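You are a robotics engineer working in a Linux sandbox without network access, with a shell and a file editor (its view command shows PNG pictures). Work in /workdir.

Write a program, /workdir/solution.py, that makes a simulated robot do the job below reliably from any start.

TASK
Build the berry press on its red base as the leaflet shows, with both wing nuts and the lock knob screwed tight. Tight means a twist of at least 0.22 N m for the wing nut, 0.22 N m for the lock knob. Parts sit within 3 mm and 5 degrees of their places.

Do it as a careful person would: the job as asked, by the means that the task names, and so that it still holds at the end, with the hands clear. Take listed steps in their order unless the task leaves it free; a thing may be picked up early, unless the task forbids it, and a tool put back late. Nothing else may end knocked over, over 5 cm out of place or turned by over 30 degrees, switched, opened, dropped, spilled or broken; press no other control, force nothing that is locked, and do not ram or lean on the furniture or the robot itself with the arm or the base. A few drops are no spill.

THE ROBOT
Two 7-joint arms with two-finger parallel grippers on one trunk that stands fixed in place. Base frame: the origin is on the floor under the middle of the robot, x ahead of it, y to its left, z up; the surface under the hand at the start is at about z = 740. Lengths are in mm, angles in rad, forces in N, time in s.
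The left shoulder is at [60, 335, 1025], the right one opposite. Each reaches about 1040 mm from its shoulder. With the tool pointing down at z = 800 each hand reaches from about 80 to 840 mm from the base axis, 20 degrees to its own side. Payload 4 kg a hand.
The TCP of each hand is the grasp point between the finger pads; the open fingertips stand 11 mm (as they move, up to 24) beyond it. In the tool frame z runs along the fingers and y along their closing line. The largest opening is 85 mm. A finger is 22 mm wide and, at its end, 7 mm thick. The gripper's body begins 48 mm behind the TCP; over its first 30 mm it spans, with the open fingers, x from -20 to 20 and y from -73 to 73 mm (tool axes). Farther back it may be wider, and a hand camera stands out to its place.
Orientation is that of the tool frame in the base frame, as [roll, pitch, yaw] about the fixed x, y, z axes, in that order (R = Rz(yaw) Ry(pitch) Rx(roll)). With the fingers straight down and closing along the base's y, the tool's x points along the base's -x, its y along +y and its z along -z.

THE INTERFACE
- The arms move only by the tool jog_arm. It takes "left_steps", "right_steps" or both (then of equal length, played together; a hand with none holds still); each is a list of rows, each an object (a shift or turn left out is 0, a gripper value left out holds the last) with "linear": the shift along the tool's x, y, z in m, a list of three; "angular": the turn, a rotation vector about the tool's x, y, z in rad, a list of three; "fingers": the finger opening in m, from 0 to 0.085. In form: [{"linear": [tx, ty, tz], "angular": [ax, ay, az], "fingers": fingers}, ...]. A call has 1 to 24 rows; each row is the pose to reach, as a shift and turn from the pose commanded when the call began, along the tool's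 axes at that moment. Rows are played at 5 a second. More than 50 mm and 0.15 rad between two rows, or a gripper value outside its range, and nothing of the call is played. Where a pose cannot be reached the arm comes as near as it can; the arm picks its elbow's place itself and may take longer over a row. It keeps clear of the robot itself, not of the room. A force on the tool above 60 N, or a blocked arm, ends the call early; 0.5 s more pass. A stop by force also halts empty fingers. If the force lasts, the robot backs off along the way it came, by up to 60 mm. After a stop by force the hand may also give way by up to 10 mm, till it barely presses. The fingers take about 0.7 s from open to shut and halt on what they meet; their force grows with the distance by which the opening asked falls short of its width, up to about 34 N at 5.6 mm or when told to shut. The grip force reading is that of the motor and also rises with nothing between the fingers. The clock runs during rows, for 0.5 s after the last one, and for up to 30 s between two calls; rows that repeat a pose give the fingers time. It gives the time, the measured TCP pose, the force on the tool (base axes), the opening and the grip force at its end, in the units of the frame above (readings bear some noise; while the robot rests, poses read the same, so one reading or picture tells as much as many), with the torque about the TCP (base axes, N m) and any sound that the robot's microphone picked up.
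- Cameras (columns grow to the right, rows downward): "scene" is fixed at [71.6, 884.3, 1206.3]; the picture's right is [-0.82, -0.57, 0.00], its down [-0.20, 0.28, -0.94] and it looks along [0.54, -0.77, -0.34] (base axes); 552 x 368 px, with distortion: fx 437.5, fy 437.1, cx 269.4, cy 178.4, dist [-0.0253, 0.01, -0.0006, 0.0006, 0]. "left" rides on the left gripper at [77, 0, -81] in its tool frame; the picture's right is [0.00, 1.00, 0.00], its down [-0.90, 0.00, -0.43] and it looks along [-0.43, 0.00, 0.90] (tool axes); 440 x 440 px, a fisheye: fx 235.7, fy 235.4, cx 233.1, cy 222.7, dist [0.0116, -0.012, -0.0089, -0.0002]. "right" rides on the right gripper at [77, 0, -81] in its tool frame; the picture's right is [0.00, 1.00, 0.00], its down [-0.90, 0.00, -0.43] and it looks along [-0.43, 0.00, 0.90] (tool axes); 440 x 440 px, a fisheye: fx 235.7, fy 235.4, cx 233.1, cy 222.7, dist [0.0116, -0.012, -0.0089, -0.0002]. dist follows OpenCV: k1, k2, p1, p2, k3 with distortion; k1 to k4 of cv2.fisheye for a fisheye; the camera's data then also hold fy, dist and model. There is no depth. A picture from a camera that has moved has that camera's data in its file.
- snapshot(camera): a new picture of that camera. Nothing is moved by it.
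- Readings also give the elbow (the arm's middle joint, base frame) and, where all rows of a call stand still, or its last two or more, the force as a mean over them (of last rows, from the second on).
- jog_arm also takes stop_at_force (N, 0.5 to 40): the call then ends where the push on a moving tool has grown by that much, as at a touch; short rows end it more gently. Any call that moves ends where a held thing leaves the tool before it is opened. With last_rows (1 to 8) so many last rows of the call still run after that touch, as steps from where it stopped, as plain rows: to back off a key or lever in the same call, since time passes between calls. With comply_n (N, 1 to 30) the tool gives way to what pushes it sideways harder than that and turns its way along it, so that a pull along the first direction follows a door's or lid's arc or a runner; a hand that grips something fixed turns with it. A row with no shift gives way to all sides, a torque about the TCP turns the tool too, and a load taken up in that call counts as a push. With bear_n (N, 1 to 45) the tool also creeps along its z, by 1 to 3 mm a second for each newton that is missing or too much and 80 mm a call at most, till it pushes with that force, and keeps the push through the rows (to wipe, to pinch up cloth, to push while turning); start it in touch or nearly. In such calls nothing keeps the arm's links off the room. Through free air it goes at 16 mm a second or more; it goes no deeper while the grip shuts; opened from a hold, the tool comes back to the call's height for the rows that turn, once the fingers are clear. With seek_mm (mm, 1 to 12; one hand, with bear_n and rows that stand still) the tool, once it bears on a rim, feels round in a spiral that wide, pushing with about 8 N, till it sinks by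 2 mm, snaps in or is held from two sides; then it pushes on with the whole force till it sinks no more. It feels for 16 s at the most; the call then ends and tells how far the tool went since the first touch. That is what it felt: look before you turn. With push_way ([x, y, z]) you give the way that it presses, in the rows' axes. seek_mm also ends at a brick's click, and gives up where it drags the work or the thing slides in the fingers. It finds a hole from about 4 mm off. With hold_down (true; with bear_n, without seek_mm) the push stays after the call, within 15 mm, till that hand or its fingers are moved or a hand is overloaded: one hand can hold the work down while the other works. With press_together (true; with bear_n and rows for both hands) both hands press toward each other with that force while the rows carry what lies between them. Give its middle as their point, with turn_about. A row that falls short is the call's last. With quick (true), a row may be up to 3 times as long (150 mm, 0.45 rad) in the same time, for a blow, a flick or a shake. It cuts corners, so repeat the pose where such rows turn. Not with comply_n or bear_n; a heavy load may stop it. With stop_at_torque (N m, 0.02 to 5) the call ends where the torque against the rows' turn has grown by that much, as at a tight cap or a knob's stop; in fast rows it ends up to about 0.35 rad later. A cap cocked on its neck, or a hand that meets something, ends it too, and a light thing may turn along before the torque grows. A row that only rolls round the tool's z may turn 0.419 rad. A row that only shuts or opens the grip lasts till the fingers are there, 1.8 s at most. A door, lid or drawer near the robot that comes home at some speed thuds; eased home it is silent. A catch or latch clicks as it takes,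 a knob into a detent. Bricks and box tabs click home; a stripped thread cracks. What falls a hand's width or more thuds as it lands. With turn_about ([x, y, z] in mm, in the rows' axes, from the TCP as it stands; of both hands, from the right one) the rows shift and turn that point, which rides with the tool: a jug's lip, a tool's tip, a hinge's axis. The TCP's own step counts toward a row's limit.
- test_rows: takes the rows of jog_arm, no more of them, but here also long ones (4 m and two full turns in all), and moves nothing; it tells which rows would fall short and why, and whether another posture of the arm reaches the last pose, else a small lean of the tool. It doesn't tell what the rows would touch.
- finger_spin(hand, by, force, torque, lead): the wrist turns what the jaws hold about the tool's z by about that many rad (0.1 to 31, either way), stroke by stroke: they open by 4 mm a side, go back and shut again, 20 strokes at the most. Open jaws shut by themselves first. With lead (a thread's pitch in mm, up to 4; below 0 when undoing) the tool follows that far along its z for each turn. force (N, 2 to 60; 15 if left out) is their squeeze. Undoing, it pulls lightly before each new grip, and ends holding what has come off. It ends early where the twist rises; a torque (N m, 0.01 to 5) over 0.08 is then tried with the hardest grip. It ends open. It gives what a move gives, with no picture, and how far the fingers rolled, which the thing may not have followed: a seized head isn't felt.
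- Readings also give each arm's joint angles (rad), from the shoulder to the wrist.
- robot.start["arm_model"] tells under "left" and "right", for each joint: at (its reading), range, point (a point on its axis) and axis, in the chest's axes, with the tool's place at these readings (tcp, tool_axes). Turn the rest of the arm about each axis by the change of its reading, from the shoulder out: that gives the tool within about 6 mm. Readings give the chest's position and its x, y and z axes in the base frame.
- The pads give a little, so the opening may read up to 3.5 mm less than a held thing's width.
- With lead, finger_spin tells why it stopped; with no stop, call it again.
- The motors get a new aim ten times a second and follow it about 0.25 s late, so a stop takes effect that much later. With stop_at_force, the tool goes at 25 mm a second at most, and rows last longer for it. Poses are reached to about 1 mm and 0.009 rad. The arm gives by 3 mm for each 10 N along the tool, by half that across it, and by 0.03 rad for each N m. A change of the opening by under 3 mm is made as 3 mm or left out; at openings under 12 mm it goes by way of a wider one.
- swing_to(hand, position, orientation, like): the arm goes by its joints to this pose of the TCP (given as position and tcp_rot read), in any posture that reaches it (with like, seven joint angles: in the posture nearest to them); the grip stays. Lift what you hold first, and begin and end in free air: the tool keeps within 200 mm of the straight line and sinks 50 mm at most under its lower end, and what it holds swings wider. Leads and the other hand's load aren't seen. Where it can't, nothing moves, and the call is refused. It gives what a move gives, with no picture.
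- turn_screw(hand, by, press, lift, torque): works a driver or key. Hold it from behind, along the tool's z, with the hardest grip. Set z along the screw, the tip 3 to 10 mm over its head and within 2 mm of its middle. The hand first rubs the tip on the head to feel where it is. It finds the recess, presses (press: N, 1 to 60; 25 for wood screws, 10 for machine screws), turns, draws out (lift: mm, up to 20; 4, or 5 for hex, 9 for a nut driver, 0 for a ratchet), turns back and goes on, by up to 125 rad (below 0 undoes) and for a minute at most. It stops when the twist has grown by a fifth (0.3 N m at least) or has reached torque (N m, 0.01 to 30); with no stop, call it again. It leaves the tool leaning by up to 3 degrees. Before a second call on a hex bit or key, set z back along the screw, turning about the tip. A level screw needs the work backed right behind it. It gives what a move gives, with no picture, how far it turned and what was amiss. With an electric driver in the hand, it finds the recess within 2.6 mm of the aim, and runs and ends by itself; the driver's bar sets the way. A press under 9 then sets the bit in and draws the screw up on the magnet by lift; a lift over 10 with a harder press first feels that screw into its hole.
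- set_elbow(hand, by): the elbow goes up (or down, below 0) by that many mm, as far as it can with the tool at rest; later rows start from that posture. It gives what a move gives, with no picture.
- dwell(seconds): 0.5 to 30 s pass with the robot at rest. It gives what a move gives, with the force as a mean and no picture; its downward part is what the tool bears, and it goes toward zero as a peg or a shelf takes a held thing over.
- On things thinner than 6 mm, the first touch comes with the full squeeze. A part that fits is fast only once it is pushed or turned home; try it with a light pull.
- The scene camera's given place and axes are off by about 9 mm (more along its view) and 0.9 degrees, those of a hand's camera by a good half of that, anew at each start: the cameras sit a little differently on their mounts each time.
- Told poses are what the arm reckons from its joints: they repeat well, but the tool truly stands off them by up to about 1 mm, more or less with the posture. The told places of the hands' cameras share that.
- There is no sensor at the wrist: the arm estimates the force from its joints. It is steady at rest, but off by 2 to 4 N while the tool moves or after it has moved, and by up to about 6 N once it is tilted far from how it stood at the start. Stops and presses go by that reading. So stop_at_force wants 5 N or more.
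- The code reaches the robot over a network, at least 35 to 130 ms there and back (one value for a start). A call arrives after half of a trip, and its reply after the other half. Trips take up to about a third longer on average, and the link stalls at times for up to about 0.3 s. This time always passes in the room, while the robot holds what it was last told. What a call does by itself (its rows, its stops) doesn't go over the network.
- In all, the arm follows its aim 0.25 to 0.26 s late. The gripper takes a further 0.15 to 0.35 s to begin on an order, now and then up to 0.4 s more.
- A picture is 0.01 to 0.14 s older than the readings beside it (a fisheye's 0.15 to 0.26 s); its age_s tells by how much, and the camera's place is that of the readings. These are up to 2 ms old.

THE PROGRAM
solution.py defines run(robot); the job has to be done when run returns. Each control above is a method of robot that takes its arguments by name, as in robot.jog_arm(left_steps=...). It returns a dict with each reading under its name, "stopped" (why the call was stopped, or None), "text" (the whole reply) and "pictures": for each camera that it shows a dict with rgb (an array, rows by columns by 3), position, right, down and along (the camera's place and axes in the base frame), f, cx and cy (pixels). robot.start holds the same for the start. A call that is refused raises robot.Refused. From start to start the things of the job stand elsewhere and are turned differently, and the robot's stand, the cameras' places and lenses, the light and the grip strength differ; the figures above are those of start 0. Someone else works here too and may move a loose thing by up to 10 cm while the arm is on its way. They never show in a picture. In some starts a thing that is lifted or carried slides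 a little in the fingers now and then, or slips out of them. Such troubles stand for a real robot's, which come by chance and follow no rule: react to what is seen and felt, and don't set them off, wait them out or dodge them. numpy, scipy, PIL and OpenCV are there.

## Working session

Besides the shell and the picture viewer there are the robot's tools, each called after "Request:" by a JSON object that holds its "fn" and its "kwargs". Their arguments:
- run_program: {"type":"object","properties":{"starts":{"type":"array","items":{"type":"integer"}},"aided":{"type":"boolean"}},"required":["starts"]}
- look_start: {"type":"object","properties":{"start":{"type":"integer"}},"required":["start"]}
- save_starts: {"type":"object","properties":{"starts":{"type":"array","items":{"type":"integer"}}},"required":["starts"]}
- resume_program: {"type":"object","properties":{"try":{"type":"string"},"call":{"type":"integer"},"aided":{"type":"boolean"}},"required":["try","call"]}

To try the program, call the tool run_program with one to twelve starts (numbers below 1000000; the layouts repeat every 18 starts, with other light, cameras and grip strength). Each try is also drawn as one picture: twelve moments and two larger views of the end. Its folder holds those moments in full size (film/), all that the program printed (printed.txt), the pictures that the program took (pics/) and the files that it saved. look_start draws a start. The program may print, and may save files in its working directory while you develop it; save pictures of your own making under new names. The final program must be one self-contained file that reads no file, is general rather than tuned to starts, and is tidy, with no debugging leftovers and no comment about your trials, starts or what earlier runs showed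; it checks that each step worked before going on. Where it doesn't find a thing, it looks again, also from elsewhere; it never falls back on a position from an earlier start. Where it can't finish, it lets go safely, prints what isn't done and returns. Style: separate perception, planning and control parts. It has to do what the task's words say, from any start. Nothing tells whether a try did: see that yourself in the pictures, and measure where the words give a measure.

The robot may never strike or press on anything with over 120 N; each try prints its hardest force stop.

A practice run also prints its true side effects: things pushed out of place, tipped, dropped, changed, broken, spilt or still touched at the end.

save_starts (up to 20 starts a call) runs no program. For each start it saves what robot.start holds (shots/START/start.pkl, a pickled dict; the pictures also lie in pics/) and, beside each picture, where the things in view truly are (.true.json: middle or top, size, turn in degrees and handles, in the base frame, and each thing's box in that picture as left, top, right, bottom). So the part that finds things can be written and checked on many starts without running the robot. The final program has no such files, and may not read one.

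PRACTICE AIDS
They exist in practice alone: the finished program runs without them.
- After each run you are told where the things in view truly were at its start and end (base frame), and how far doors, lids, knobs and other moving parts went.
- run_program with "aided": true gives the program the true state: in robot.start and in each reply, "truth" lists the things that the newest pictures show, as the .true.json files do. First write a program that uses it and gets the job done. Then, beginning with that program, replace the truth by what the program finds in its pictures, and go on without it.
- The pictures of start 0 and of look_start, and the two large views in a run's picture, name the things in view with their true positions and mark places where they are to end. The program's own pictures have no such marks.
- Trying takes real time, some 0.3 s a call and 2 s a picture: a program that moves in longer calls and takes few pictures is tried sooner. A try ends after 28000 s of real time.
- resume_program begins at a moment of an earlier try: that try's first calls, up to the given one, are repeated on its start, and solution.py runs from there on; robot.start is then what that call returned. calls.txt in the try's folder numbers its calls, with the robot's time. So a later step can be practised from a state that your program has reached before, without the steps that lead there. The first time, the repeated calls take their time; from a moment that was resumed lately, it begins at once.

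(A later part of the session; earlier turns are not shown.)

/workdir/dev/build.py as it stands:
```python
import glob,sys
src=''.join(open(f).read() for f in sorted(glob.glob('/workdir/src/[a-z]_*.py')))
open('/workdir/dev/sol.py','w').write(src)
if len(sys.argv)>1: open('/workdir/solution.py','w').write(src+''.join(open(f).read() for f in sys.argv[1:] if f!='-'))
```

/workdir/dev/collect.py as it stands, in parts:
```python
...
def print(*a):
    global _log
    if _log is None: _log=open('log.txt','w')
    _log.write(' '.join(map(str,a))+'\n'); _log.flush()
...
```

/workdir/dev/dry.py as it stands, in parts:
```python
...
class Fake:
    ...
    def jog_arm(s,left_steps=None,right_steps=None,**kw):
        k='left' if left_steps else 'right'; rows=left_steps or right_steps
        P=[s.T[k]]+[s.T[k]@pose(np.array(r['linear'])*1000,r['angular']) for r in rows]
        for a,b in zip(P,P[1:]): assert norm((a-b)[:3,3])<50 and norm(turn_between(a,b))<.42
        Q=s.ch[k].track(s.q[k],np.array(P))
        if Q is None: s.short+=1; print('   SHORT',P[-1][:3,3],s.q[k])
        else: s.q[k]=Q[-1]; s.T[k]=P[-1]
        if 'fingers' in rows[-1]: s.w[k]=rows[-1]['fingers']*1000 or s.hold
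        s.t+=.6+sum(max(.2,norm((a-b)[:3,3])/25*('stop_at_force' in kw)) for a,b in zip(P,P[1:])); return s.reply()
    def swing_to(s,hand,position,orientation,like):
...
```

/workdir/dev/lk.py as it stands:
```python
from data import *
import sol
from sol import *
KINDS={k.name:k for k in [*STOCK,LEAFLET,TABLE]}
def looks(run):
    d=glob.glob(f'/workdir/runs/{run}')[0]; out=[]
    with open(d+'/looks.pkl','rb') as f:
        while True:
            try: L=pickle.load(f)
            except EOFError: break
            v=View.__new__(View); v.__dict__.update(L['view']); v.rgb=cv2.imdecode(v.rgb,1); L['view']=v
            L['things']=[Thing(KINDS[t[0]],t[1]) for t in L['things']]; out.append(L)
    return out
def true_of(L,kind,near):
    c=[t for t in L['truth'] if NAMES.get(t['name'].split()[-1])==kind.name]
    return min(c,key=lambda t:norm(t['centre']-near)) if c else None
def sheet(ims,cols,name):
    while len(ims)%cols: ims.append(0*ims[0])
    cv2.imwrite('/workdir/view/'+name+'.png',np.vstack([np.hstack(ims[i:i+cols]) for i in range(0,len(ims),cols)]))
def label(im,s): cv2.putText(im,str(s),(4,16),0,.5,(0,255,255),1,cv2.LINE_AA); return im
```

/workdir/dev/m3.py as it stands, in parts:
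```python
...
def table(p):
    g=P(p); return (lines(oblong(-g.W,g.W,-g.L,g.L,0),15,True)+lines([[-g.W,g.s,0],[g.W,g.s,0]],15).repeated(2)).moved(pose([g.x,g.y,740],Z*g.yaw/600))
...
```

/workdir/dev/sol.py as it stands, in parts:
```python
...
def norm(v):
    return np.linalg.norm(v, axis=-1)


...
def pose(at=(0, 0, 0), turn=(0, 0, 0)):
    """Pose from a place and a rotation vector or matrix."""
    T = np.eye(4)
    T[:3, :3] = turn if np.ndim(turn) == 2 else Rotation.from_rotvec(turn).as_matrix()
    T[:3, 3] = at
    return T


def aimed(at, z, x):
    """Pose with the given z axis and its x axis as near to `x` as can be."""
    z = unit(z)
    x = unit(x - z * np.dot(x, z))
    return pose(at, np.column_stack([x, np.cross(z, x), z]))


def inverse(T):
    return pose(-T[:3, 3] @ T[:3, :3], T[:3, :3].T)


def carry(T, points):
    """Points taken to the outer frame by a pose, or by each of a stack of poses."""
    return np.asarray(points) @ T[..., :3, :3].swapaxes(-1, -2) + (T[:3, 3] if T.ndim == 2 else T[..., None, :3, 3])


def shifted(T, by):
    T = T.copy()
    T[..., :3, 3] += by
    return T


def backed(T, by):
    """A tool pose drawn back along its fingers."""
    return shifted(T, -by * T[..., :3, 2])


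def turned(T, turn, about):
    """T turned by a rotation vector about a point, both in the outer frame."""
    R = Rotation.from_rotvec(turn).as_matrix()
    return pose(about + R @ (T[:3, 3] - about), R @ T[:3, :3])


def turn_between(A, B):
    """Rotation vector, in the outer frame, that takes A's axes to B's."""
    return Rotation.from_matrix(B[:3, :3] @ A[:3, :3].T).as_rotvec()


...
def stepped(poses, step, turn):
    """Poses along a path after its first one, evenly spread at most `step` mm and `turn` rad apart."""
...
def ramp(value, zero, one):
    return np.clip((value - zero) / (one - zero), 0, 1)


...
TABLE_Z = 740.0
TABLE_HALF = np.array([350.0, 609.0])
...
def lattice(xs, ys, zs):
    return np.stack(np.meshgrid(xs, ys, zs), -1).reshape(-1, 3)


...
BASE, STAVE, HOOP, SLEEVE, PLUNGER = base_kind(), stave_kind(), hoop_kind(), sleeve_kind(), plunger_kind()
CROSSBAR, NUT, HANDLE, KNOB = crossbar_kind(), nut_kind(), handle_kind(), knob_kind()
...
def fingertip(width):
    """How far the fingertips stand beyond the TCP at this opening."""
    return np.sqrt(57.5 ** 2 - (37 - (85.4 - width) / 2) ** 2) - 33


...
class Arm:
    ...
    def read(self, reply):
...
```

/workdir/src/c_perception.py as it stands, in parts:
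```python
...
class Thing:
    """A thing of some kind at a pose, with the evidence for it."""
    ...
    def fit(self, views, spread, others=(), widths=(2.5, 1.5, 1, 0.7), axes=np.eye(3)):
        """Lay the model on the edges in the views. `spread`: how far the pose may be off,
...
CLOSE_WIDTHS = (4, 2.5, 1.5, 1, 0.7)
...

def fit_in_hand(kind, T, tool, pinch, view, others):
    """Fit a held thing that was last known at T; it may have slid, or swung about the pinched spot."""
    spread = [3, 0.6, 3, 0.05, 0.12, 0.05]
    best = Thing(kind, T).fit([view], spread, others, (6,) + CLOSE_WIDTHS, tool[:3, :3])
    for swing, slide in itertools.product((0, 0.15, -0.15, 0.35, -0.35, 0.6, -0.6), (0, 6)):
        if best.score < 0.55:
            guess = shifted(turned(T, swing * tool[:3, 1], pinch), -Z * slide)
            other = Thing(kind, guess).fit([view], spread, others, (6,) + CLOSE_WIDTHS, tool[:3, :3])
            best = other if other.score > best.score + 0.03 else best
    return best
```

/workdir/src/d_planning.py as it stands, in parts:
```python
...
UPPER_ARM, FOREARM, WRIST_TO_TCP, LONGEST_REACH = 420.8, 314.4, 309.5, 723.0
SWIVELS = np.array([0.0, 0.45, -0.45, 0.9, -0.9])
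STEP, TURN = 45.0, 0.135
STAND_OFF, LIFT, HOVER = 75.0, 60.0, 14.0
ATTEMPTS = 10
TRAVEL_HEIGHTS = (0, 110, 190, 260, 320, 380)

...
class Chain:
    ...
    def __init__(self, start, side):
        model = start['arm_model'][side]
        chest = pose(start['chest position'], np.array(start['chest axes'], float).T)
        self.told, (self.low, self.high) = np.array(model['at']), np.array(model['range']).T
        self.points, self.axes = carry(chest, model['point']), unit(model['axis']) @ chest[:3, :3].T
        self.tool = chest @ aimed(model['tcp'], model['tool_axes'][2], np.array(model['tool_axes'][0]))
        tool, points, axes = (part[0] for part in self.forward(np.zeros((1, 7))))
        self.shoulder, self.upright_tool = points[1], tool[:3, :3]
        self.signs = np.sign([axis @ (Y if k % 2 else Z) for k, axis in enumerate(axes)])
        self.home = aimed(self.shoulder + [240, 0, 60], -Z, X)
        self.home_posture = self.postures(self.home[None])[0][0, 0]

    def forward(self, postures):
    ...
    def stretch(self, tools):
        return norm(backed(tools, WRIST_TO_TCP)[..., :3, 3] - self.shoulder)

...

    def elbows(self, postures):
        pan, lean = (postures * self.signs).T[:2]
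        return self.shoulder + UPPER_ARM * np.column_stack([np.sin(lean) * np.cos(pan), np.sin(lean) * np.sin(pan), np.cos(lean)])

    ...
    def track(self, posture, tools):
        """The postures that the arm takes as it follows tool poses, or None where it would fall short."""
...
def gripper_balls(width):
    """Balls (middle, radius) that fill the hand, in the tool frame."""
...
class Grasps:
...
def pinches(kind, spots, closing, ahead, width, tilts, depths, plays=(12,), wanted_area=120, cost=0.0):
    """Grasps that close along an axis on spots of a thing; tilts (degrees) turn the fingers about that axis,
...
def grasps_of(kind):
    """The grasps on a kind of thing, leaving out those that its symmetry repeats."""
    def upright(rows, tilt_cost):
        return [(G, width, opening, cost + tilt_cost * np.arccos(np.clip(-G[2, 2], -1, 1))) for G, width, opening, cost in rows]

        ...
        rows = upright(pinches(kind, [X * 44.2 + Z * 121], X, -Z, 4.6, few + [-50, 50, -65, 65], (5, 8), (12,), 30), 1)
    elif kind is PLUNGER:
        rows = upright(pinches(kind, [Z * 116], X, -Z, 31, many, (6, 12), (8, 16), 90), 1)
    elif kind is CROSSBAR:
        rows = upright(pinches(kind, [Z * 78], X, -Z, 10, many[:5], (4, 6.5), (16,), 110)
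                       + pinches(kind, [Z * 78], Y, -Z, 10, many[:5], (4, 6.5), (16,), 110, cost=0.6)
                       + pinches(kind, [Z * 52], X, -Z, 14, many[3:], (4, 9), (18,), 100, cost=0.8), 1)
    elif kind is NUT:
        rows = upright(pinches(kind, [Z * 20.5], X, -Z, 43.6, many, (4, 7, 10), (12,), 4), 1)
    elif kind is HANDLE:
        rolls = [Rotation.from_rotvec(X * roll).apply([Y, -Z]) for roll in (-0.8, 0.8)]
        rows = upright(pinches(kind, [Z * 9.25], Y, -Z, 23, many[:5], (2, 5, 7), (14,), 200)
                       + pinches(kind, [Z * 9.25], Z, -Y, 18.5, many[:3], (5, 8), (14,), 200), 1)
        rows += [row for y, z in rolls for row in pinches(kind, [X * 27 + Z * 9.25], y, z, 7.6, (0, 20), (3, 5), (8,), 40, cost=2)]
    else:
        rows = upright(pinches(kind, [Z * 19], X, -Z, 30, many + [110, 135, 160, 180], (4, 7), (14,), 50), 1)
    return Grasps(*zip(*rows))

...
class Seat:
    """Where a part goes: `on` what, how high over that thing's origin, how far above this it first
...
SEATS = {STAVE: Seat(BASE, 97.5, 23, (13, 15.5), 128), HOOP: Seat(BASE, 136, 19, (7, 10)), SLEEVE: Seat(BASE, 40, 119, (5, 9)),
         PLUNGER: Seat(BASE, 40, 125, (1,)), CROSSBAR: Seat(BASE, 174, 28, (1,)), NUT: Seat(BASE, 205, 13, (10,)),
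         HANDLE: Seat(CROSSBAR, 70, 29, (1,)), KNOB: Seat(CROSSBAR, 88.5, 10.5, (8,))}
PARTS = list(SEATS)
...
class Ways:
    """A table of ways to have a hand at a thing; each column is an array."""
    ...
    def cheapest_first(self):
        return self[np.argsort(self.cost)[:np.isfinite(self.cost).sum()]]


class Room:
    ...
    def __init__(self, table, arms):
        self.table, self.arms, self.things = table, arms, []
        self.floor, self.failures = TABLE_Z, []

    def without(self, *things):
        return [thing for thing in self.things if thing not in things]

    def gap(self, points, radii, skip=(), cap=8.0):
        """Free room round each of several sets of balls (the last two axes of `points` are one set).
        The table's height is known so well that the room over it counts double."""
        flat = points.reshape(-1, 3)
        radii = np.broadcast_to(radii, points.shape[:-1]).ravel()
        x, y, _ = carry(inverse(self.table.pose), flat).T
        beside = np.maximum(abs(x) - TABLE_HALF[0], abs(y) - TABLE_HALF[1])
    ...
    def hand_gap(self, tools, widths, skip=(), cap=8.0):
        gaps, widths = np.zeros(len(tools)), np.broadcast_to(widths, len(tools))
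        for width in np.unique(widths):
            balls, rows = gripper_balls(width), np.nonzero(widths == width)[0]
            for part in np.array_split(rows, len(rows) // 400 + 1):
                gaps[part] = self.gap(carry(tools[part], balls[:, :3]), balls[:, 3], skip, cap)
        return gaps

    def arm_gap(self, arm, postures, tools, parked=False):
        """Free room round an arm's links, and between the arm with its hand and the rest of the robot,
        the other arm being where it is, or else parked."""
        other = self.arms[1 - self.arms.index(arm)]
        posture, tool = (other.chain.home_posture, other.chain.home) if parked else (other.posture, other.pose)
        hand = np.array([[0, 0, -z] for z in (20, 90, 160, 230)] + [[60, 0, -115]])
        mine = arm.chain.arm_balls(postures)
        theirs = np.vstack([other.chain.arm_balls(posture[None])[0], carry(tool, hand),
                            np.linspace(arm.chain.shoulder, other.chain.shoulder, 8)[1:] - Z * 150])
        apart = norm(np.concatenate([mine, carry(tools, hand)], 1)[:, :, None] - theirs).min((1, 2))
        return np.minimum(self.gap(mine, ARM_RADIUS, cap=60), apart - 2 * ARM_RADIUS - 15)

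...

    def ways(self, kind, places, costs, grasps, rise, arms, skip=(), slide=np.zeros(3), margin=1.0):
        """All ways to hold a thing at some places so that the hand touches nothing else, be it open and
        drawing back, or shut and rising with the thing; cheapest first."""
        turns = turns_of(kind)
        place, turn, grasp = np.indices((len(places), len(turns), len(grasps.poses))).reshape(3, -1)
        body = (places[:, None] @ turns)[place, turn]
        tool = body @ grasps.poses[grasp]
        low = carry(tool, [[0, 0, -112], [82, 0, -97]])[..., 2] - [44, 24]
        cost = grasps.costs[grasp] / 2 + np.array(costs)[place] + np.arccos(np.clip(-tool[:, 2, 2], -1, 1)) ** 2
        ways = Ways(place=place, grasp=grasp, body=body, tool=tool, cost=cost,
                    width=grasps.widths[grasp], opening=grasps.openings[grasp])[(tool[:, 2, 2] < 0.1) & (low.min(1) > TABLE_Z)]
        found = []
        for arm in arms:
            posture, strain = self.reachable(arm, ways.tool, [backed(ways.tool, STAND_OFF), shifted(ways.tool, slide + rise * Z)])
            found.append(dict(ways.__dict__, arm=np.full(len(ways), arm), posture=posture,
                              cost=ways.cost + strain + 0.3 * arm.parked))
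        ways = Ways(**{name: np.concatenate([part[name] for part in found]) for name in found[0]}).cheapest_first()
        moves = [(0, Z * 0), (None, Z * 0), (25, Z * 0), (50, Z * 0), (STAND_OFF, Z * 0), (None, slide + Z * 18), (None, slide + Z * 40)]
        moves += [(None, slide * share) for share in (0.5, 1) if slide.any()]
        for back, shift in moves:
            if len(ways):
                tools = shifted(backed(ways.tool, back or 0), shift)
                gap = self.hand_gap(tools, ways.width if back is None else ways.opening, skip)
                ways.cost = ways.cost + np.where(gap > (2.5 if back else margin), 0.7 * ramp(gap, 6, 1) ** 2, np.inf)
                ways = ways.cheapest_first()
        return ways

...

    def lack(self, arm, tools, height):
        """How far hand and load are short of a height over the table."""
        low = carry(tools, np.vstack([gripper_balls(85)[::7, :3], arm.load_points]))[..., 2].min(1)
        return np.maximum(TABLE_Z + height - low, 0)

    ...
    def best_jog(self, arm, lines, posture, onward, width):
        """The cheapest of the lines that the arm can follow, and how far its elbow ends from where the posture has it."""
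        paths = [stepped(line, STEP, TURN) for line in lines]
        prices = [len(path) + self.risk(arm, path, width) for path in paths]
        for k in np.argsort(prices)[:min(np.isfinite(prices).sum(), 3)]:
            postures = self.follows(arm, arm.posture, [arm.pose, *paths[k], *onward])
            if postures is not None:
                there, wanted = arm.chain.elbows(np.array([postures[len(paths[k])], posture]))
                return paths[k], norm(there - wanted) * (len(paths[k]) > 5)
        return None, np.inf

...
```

View /workdir/view/a.png

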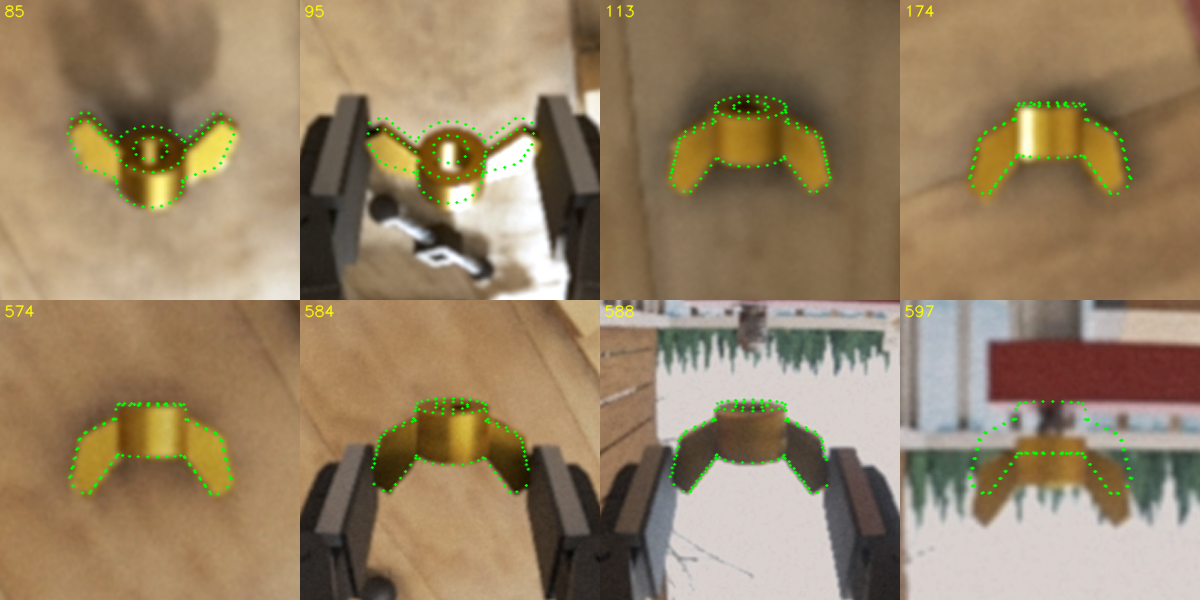

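```bash
cd /workdir; cat runs/009_start*/calls.log | grep "stopped in" | sed "s/jog_arm //; s/'stop_at_force'/saf/; s/stopped in row/STOP/; s/M\[[^]]*\]//; s/q7 [-0-9.]*//; s/the force on the tool changed by as much as was asked/force/" | grep force | cut -c1-150 | head -24; grep -h seek_mm runs/009_start*/calls.log | sed "s/jog_arm {.*}//; s/M\[[^]]*\]//; s/q7 [-0-9.]*//" | cut -c1-190 | head -24; grep -rhoa "the commanded pose now li[^']\{0,200\}" runs/00[678]*/log.txt | sort | uniq -c | head -3
```

```text
105 167.3 {saf: 9} l 7 p[650.3  37.3 910.2] F[-0.4 -1.9  1.8]  w36.0/36.1  STOP 7 (left hand): force; the commanded pose now li
203 333.2 {saf: 9} l 7 p[574.6  64.  876.4] F[ 0.8 -0.4  1.7]  w36.0/35.9  STOP 7 (left hand): force; the commanded pose now li
289 467.3 {saf: 9} r 7 p[626.4 -70.3 913.8] F[-1.5 -1.8 -1.7]  w36.0/36.1  STOP 7 (right hand): force; the commanded pose now l
323 535.4 {saf: 9} l 7 p[555.2   8.5 918.6] F[-2.6 -0.7 -0.8]  w36.0/36.5  STOP 4 (left hand): force; the commanded pose now li
330 545.0 {saf: 9} l 7 p[553.9   6.  924.9] F[-0.3 -0.7  1.3]  w36.0/35.7  STOP 5 (left hand): force; the commanded pose now li
337 563.5 {saf: 9} l 7 p[551.   12.3 921.3] F[-0.2 -2.3  1. ]  w36.0/35.7  STOP 5 (left hand): force; the commanded pose now li
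351 597.5 {saf: 12} l 1 p[618.  169.4 797.5] F[0.  1.4 0.8]  w50.0/0.1  STOP 1 (left hand): force; the commanded pose now li
413 689.6 {saf: 9} l 7 p[586.  -26.6 917.6] F[ 0.5 -0.1  3.4]  w11.9/36.5  STOP 5 (left hand): force; the commanded pose now li
427 720.3 {saf: 12} l 3 p[583.6 144.  777.8] F[0.3 0.1 1.3]  w42.8/0.1  STOP 3 (left hand): force; the commanded pose now li
463 780.9 {saf: 12} l 1 p[604.7 156.9 802.4] F[0.  0.6 0.9]  w50.0/0.0  STOP 1 (left hand): force; the commanded pose now li
480 808.4 {saf: 12} l 1 p[618.  170.5 797. ] F[-0.5  0.5  3.4]  w50.3/0.1  STOP 1 (left hand): force; the commanded pose now li
498 841.1 {saf: 12} l 1 p[629.7 178.1 795.6] F[0.5 1.5 1.4]  w50.0/0.0  STOP 1 (left hand): force; the commanded pose now li
534 906.2 {saf: 12} l 1 p[627.  177.3 795.5] F[0.2 0.6 2.6]  w50.0/0.1  STOP 1 (left hand): force; the commanded pose now li
571 974.1 {saf: 12} l 1 p[619.2 169.  800.8] F[0.4 0.6 1.9]  w50.0/0.1  STOP 1 (left hand): force; the commanded pose now li
67 119.8 {saf: 9} r 6 p[ 653.   -53.3 1030.1] F[-2.9 -1.1 -3. ]  w10.0/30.7  STOP 4 (right hand): force; the commanded pose now l
140 213.4 {saf: 9} l 7 p[603.8 -93.4 911.2] F[-2.4  0.6 -0.3]  w36.1/39.4  STOP 7 (left hand): force; the commanded pose now li
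147 235.8 {saf: 9} l 7 p[608.8 -87.8 911.4] F[-0.9 -0.1 -0.4]  w36.1/39.4  STOP 4 (left hand): force; the commanded pose now li
154 259.0 {saf: 9} l 7 p[609.7 -88.6 910.1] F[ 0.8  1.2 -0.4]  w36.1/39.9  STOP 5 (left hand): force; the commanded pose now li
218 389.1 {saf: 9} l 7 p[623.  -37.4 913.5] F[-0.7  0.7  2.3]  w36.1/39.8  STOP 7 (left hand): force; the commanded pose now li
137 223.5 {saf: 9} l 7 p[491.1 -23.4 911.4] F[-2.9  0.4  0.7]  w36.0/42.0  STOP 7 (left hand): force; the commanded pose now li
171 283.9 {saf: 9} r 7 p[ 569.6 -109.9  912.7] F[-3.  -0.4 -0.4]  w36.0/41.2  STOP 7 (right hand): force; the commanded pose now l
204 341.5 {saf: 9} l 7 p[517.7  35.  910.4] F[-0.7 -0.9  2.4]  w36.0/41.6  STOP 7 (left hand): force; the commanded pose now li
440 751.5 {saf: 9} r 7 p[629.7 -44.7 918.3] F[-2.  -0.1  0.6]  w11.9/42.1  STOP 7 (right hand): force; the commanded pose now l
447 776.1 {saf: 9} r 7 p[629.6 -43.8 918.1] F[-1.7 -0.8 -0.5]  w11.9/41.6  STOP 7 (right hand): force; the commanded pose now l
106 184.5  l 3 p[651.3  33.1 908.3] F[-1.5  0.3  8.4]  w36.0/35.6  
204 340.4  l 3 p[572.9  66.1 852.3] F[-0.1 -1.   1.8]  w36.0/36.0  stopped in row 3 (left hand): it sank and bears again, or is held from two sides; the commanded pose is now th
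290 481.7  r 3 p[628.4 -74.3 877.7] F[-0.5 -3.4  0. ]  w36.0/35.7  stopped in row 3 (right hand): it sank and bears again, or is held from two sides; the commanded pose is now t
324 538.1  l 3 p[555.    9.9 912. ] F[-0.3 -1.5  2.7]  w36.0/35.6  stopped in row 3 (left hand): it sank and bears again, or is held from two sides; the commanded pose is now th
331 557.5  l 3 p[548.7   7.4 920.9] F[ 1.  -0.8  1.9]  w36.0/35.6  stopped in row 3 (left hand): it sank and bears again, or is held from two sides; the commanded pose is now th
338 570.9  l 3 p[548.1  13.2 896.4] F[-1.1 -1.8  0.8]  w36.0/36.2  stopped in row 3 (left hand): it sank and bears again, or is held from two sides; the commanded pose is now th
414 700.3  l 3 p[582.3 -24.9 894.3] F[ 0.  -0.7  2.9]  w11.9/36.0  stopped in row 3 (left hand): it sank and bears again, or is held from two sides; the commanded pose is now th
68 122.5  r 3 p[ 649.4  -54.3 1024.6] F[ 0.3  0.2 -1.7]  w10.0/31.0  stopped in row 3 (right hand): it sank and bears again, or is held from two sides; the commanded pose is now t
141 230.5  l 3 p[603.8 -90.6 910.7] F[-4.8 -3.5  9.2]  w36.1/40.3  
148 253.0  l 3 p[607.7 -90.9 910.6] F[-0.6  0.6  6.7]  w36.1/39.5  
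155 275.0  l 3 p[603.5 -92.  890.3] F[-0.7 -0.9  1.3]  w36.1/40.0  stopped in row 3 (left hand): it sank and bears again, or is held from two sides; the commanded pose is now th
212 382.9  l 3 p[630.5 -36.4 913.8] F[1.5 3.9 6.7]  w36.1/39.7  
219 406.2  l 3 p[623.  -37.8 913.2] F[-1.2 -0.5  6.9]  w36.1/39.2  
138 227.8  l 3 p[491.5 -23.6 888. ] F[-1.8  0.9  1.1]  w36.0/41.7  stopped in row 3 (left hand): it sank and bears again, or is held from two sides; the commanded pose is now th
172 292.3  r 3 p[ 571.2 -113.3  900.4] F[-2.7  0.  -1. ]  w36.0/41.3  stopped in row 3 (right hand): it sank and bears again, or is held from two sides; the commanded pose is now t
205 350.0  l 3 p[521.3  36.2 882.9] F[-0.5  0.3  2.6]  w36.0/42.1  stopped in row 3 (left hand): it sank and bears again, or is held from two sides; the commanded pose is now th
291 510.9  r 3 p[532.2 -70.  900.6] F[-1.1 -0.7  0.4]  w11.9/42.1  stopped in row 3 (right hand): it sank and bears again, or is held from two sides; the commanded pose is now t
441 769.2  r 3 p[630.  -49.7 910.9] F[-1.4 -1.9  2.1]  w11.9/41.4  
448 790.3  r 3 p[631.4 -50.6 907.7] F[-0.9 -1.2  0.2]  w11.9/41.7  stopped in row 3 (right hand): it sank and bears again, or is held from two sides; the commanded pose is now t
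     38 the commanded pose now lies on the row
```

```bash
cd /workdir; cp -r src dev/src_v1; python3 - <<'EOF'
p='/workdir/src/c_perception.py'; s=open(p).read()
i=s.index('def fit_in_hand(')
s=s[:i]+'''def most_likely(kind, T, views, others, steady, loose, guesses, axes=np.eye(3)):
    """Fit a thing that ought to be at T, give or take `steady`; another pose has to fit clearly better."""
    best = Thing(kind, T).fit(views, steady, others, CLOSE_WIDTHS[2:], axes)
    needed = best.support + 0.08
    for guess in [T, *guesses]:
        if best.support < 0.72:
            other = Thing(kind, guess).fit(views, loose, others, CLOSE_WIDTHS, axes)
            if other.support > needed and other.shown > 0.3:
                best, needed = other, other.support + 0.02
    best.views = views
    return best


def fit_in_hand(kind, T, tool, pinch, view, others, doubt):
    """Fit a held thing that was last known at T; it may have slid, or swung about the pinched spot."""
    steady = doubt * np.array([1, 0.6, 1, 0.008, 0.008, 0.008])
    guesses = [shifted(turned(T, swing * tool[:3, 1], pinch), -Z * slide)
               for swing in (0, 0.15, -0.15, 0.35, -0.35, 0.6, -0.6) for slide in (0, 6)]
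    return most_likely(kind, T, [view], others, steady, [3, 0.6, 3, 0.03, 0.1, 0.03], guesses[1:], tool[:3, :3])


def fit_on_seat(kind, T, views, others):
    """Fit a part that ought to sit at T, but may have stuck higher up or aslant."""
    middle, spin = carry(T, kind.middle), 0.25 if kind is NUT else 0.02
    guesses = [shifted(T, Z * up) for up in (4, 8, 13, 19)]
    guesses += [shifted(turned(T, 0.12 * axis, middle), Z * 0.1 * kind.radius) for axis in (T[:3, 0], -T[:3, 0], T[:3, 1], -T[:3, 1])]
    return most_likely(kind, T, views, others, [1, 1, 0.8, 0.008, 0.008, spin], [3, 3, 4, 0.08, 0.08, spin + 0.1], guesses)


def misfit(kind, T, wanted):
    """How far a thing at T is from the wanted pose, as a share of what still counts as the same place."""
    turn = turn_between(wanted, T) * [1, 1, not (kind.round or kind is NUT)]
    return max(norm(carry(T, kind.middle) - carry(wanted, kind.middle)) / 3, norm(turn) / 0.07)
'''
open(p,'w').write(s)

p='/workdir/src/d_planning.py'; s=open(p).read()
s=s.replace("STEP, TURN = 45.0, 0.135","STEP, TURN, ROLL = 43.0, 0.128, 0.39")
s=s.replace("ATTEMPTS = 10\n","")
s=s.replace("""        self.home = aimed(self.shoulder + [240, 0, 60], -Z, X)
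        self.home_posture = self.postures(self.home[None])[0][0, 0]
""","")
s=s.replace("""        self.floor, self.failures = TABLE_Z, []
""","""        self.floor, self.failures = TABLE_Z, []
        self.homes = {arm: self.parking(arm.chain) for arm in arms}

    def parking(self, chain):
        \"\"\"A pose and posture in which an arm waits, as far out to its side as the walls allow.\"\"\"
        for ahead, out in ((130, 210), (190, 150), (230, 70), (240, 0)):
            home = aimed(chain.shoulder + [ahead, out * np.sign(chain.shoulder[1]), 70], -Z, X)
            if self.hand_gap(home[None], 85, cap=60)[0] > 50:
                break
        return home, chain.postures(home[None])[0][0, 0]
""")
s=s.replace("posture, tool = (other.chain.home_posture, other.chain.home) if parked else (other.posture, other.pose)",
            "tool, posture = self.homes[other] if parked else (other.pose, other.posture)")
s=s.replace('''    def ways(self, kind, places, costs, grasps, rise, arms, skip=(), slide=np.zeros(3), margin=1.0):
        """All ways to hold a thing at some places so that the hand touches nothing else, be it open and
        drawing back, or shut and rising with the thing; cheapest first."""
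''','''    def ways(self, kind, places, costs, grasps, *demands, **more):
        """All free ways to hold a thing at some places, cheapest first."""
''')
s=s.replace('''[(tool[:, 2, 2] < 0.1) & (low.min(1) > TABLE_Z)]
        found = []
''','''
        return self.free(ways[(tool[:, 2, 2] < 0.1) & (low.min(1) > TABLE_Z)], *demands, **more)

    def free(self, ways, rise, arms, skip=(), slide=np.zeros(3), margin=1.0):
        """Those ways that an arm reaches and in which the hand touches nothing, be it open and drawing back,
        or shut, sliding and rising; cheapest first."""
        found = []
''')
s=s.replace('''    def lack(self, arm, tools, height):''','''    def awkward(self, kind, T, others):
        """How hard a thing at this pose is to get at: far off, hemmed in, or near the table's edge."""
        skin, middle = carry(T, kind.skin[::4]), carry(T, kind.middle)
        far = min(norm((middle - arm.chain.shoulder)[:2]) for arm in self.arms)
        edge = (TABLE_HALF - abs(carry(inverse(self.table.pose), skin)[:, :2])).min()
        hemmed = sum(ramp(other.gap(skin, 0.0, 90).mean(), 90, 0) * min(other.kind.high[2] / 100, 1) for other in others)
        return 4 * ramp(far, 600, 900) + 3 * hemmed + 2 * ramp(edge, 70, 10)

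    def best_shove(self, thing):
        """The best way to push a thing along the table with the fingertips to where it is easier to take, or None."""
        kind, others, best = thing.kind, self.without(thing), None
        skin = carry(thing.pose, kind.skin) + 3 * Z
        runs, sunk, shoves = np.arange(10, 121, 10), min(self.gap(skin[None], 0.0, [thing])[0], 0), []
        for way in circle(1, 0, 16):
            free = np.cumprod(self.gap(skin + runs[:, None, None] * way, 0.0, [thing]) > sunk - 1.5).sum()
            if free > 2:
                shoves.append(min(((self.awkward(kind, shifted(thing.pose, run * way), others), run, tuple(way)) for run in runs[2:free])))
        now = self.awkward(kind, thing.pose, others)
        for then, run, way in sorted(shoves):
            if then > now + 0.3 or best and best.cost < 3 * then + 1:
                break
            ways = self.free(self.behind(thing, np.array(way)), LIFT, self.arms, [thing], np.array(way) * (run + 10))
            if ways and (not best or ways.cost[0] + 3 * then < best.cost):
                best = ways[0]
                best.cost, best.thing, best.slide = best.cost + 3 * then, thing, np.array(way) * (run + 10)
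        return best

    def behind(self, thing, way):
        """Ways to put the fingertips on the table just behind a thing that is to be pushed."""
        skin, side = carry(thing.pose, thing.kind.skin) - thing.middle, np.cross(Z, way)
        broad = np.ptp(skin @ side)
        opening, rows = 40 if broad > 80 else 14 if broad > 35 else 0, []
        tools = np.array([aimed(Z * 0, out * np.sin(tilt) - Z * np.cos(tilt), out * flip) for out in circle(1, 0, 12)
                          for tilt in (0.01, 0.35, 0.6, 0.85) for flip in (1, -1)])
        balls = gripper_balls(opening)
        tools = backed(tools, fingertip(opening))
        tools = shifted(tools, Z * (TABLE_Z + 2.5 - (carry(tools, balls[:, :3])[..., 2] - balls[:, 3]).min(1))[:, None])
        for offset in (0, 0.3 * broad, -0.3 * broad):
            rear = (skin @ way)[abs(skin @ side - offset) < 10].min(initial=0)
            left = np.ones(len(tools), bool)
            for gap in (13, 19, 26, 34):
                there = shifted(tools, thing.middle * [1, 1, 0] + side * offset + way * (rear - gap))
                points = np.concatenate([carry(backed(there, back), balls[:, :3]) for back in (0, 15)], 1)
                clear = thing.gap(points.reshape(-1, 3), np.tile(balls[:, 3], 2 * len(tools)), 5).reshape(len(tools), -1).min(1) > 3
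                rows += [(T, abs(offset) / 40 + gap / 30 + abs(T[:3, 1] @ way) + 1 + T[2, 2]) for T in there[clear & left]]
                left &= ~clear
        return Ways(tool=np.reshape([T for T, _ in rows], (-1, 4, 4)), cost=np.array([cost for _, cost in rows]),
                    width=np.full(len(rows), opening), opening=np.full(len(rows), opening))

    def best_twist(self, thing, centre, depth, opening, rolls, sweep):
        """The most upright way to have the fingers round a nut or knob so that the hand can go through a sweep.
        The tool's axis passes through the centre, and the tips reach so deep beyond it."""
        rows = [(aimed(centre, out * np.sin(tilt) - Z * np.cos(tilt), out) @ pose(Z * (depth - fingertip(opening)), Z * roll), 8 * tilt)
                for out in circle(1, 0, 16) for tilt in np.radians([0, 4, 8, 12, 16, 20, 24, 28]) for roll in rolls]
        tools, costs = map(np.array, zip(*rows))
        ways = self.free(Ways(tool=tools, cost=costs, width=np.full(len(rows), opening), opening=np.full(len(rows), opening)),
                         10, self.arms, [thing])
        ways.cost = ways.cost + 0.5 * ways.posture[:, 6] ** 2
        ways = ways.cheapest_first()
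        for way in (ways[k] for k in range(min(len(ways), 400))):
            path = stepped(sweep(way.tool), STEP, 2 * TURN)
            if way.arm.chain.stretch(path).max() < LONGEST_REACH - 8 and self.hand_gap(path, opening, [thing]).min() > 2:
                postures = way.arm.chain.track(way.posture, np.array([way.tool, *path]))
                if postures is not None and way.arm.chain.slack(postures) > 0.25:
                    return way
        return None

    def lack(self, arm, tools, height):''')
s=s.replace('''    def elbows(self, postures):''','''    def slack(self, postures):
        """How far the joints stay from their limits."""
        return np.minimum(postures - self.low, self.high - postures).min()

    def elbows(self, postures):''')
s=s.replace('''            if error > 0.01 or (posture < self.low + 0.04).any() or (posture > self.high - 0.04).any() \\
                    or posture[3] < 0.25 or abs(posture - path[-1]).max() > 0.6:''','''            if error > 0.01 or self.slack(posture) < 0.04 or posture[3] < 0.25 or abs(posture - path[-1]).max() > 0.6:''')
s=s.replace('''                return paths[k], norm(there - wanted) * (len(paths[k]) > 5)''','''                cramped = arm.chain.slack(postures[len(paths[k]):]) < min(arm.chain.slack(posture) - 0.1, 0.15)
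                return paths[k], norm(there - wanted) * (len(paths[k]) > 5) + 200 * cramped''')
s=s.replace('''        rows = upright(pinches(kind, [Z * 20.5], X, -Z, 43.6, many, (4, 7, 10), (12,), 4), 1)
''','''        rows = upright(pinches(kind, [Z * 20.5], X, -Z, 43.6, (0, 12, 24, 156, 168, 180), (7, 10), (10,), 4), 1)
        for lean in (0, 8, -8, 16, -16, 25, -25, 35, -35, 45):
            low = np.radians(lean)
            spot = Z * 20.5 + Y * 8.5 - abs(11 * np.sin(low)) * Y - np.sign(lean) * 5 * np.array([0, np.sin(low), np.cos(low)])
            rows += pinches(kind, [spot + Y * abs(5 * np.sin(low))], X, -Z, 43.6, [90 - lean], [0], (10,), 4, cost=abs(lean) / 5)
''')
s=s.replace("NUT: Seat(BASE, 205, 13, (10,)),","NUT: Seat(BASE, 213.75, 4.25, (0.5,)),")
s=s.replace("KNOB: Seat(CROSSBAR, 88.5, 10.5, (8,))}","KNOB: Seat(CROSSBAR, 95.5, 3.5, (0.5,))}")
open(p,'w').write(s)
EOF
python3 dev/build.py; cd dev; cat > t23.py <<'EOF'
from lk import *
G=grasps_of(NUT)
for T,c in zip(G.poses[::2],G.costs[::2]):
    tip=carry(T,lattice([-11,11],[0],[fingertip(43.6)])); print(T[:3,2],round(c,1),'tip corners y',tip[:,1],'z',tip[:,2],'wing tip in tool',carry(inverse(T),np.array([21.8,0,20.7]))-[0,0,fingertip(43.6)])
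EOF
python3 t23.py
```

```text
[ 0.  0. -1.] 0.3 tip corners y [-11.  11.] z [13.5 13.5] wing tip in tool [ 0.  21.8 -7.2]
[ 0.  0. -1.] 0.3 tip corners y [-11.  11.] z [10.5 10.5] wing tip in tool [  0.   21.8 -10.2]
[ 0.    0.21 -0.98] 0.5 tip corners y [-9.3  12.22] z [11.37 15.94] wing tip in tool [ 0.04 21.8  -7.2 ]
[ 0.    0.21 -0.98] 0.5 tip corners y [-8.68 12.84] z [ 8.43 13.01] wing tip in tool [  0.04  21.8  -10.2 ]
[ 0.    0.41 -0.91] 0.7 tip corners y [-7.2 12.9] z [ 9.63 18.58] wing tip in tool [ 0.08 21.8  -7.18]
[ 0.    0.41 -0.91] 0.7 tip corners y [-5.98 14.12] z [ 6.89 15.84] wing tip in tool [  0.08  21.8  -10.18]
[0.   0.41 0.91] 3.0 tip corners y [12.9 -7.2] z [22.42 31.37] wing tip in tool [ 0.08 21.8  -6.82]
[0.   0.41 0.91] 3.0 tip corners y [14.12 -5.98] z [25.16 34.11] wing tip in tool [ 0.08 21.8  -9.82]
[0.   0.21 0.98] 3.2 tip corners y [12.22 -9.3 ] z [25.06 29.63] wing tip in tool [ 0.04 21.8  -6.8 ]
[0.   0.21 0.98] 3.2 tip corners y [12.84 -8.68] z [27.99 32.57] wing tip in tool [ 0.04 21.8  -9.8 ]
[0. 0. 1.] 3.4 tip corners y [ 11. -11.] z [27.5 27.5] wing tip in tool [ 0.  21.8 -6.8]
[0. 0. 1.] 3.4 tip corners y [ 11. -11.] z [30.5 30.5] wing tip in tool [ 0.  21.8 -9.8]
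[ 0.  1. -0.] 0.3 tip corners y [8.5 8.5] z [ 9.5 31.5] wing tip in tool [ 0.2 21.8 -8.5]
[ 0.    0.99 -0.14] 1.9 tip corners y [5.44 8.5 ] z [ 4.66 26.44] wing tip in tool [ 4.13 21.8  -7.62]
[0.   0.99 0.14] 1.9 tip corners y [8.5  5.44] z [14.56 36.34] wing tip in tool [-3.74 21.8  -7.56]
[ 0.    0.96 -0.28] 3.5 tip corners y [2.44 8.5 ] z [ 5.12 26.27] wing tip in tool [ 3.31 21.8  -6.64]
[0.   0.96 0.28] 3.5 tip corners y [8.5  2.44] z [14.73 35.88] wing tip in tool [-2.92 21.8  -6.53]
[ 0.    0.91 -0.42] 5.3 tip corners y [-0.8  8.5] z [ 6.   25.94] wing tip in tool [ 2.66 21.8  -5.49]
[0.   0.91 0.42] 5.3 tip corners y [ 8.5 -0.8] z [15.06 35.  ] wing tip in tool [-2.3  21.8  -5.32]
[ 0.    0.82 -0.57] 7.3 tip corners y [-4.12  8.5 ] z [ 7.39 25.41] wing tip in tool [ 2.26 21.8  -4.26]
[0.   0.82 0.57] 7.3 tip corners y [ 8.5  -4.12] z [15.59 33.61] wing tip in tool [-1.93 21.8  -4.03]
[ 0.    0.71 -0.71] 9.3 tip corners y [-7.06  8.5 ] z [ 9.19 24.74] wing tip in tool [ 2.13 21.8  -3.15]
```

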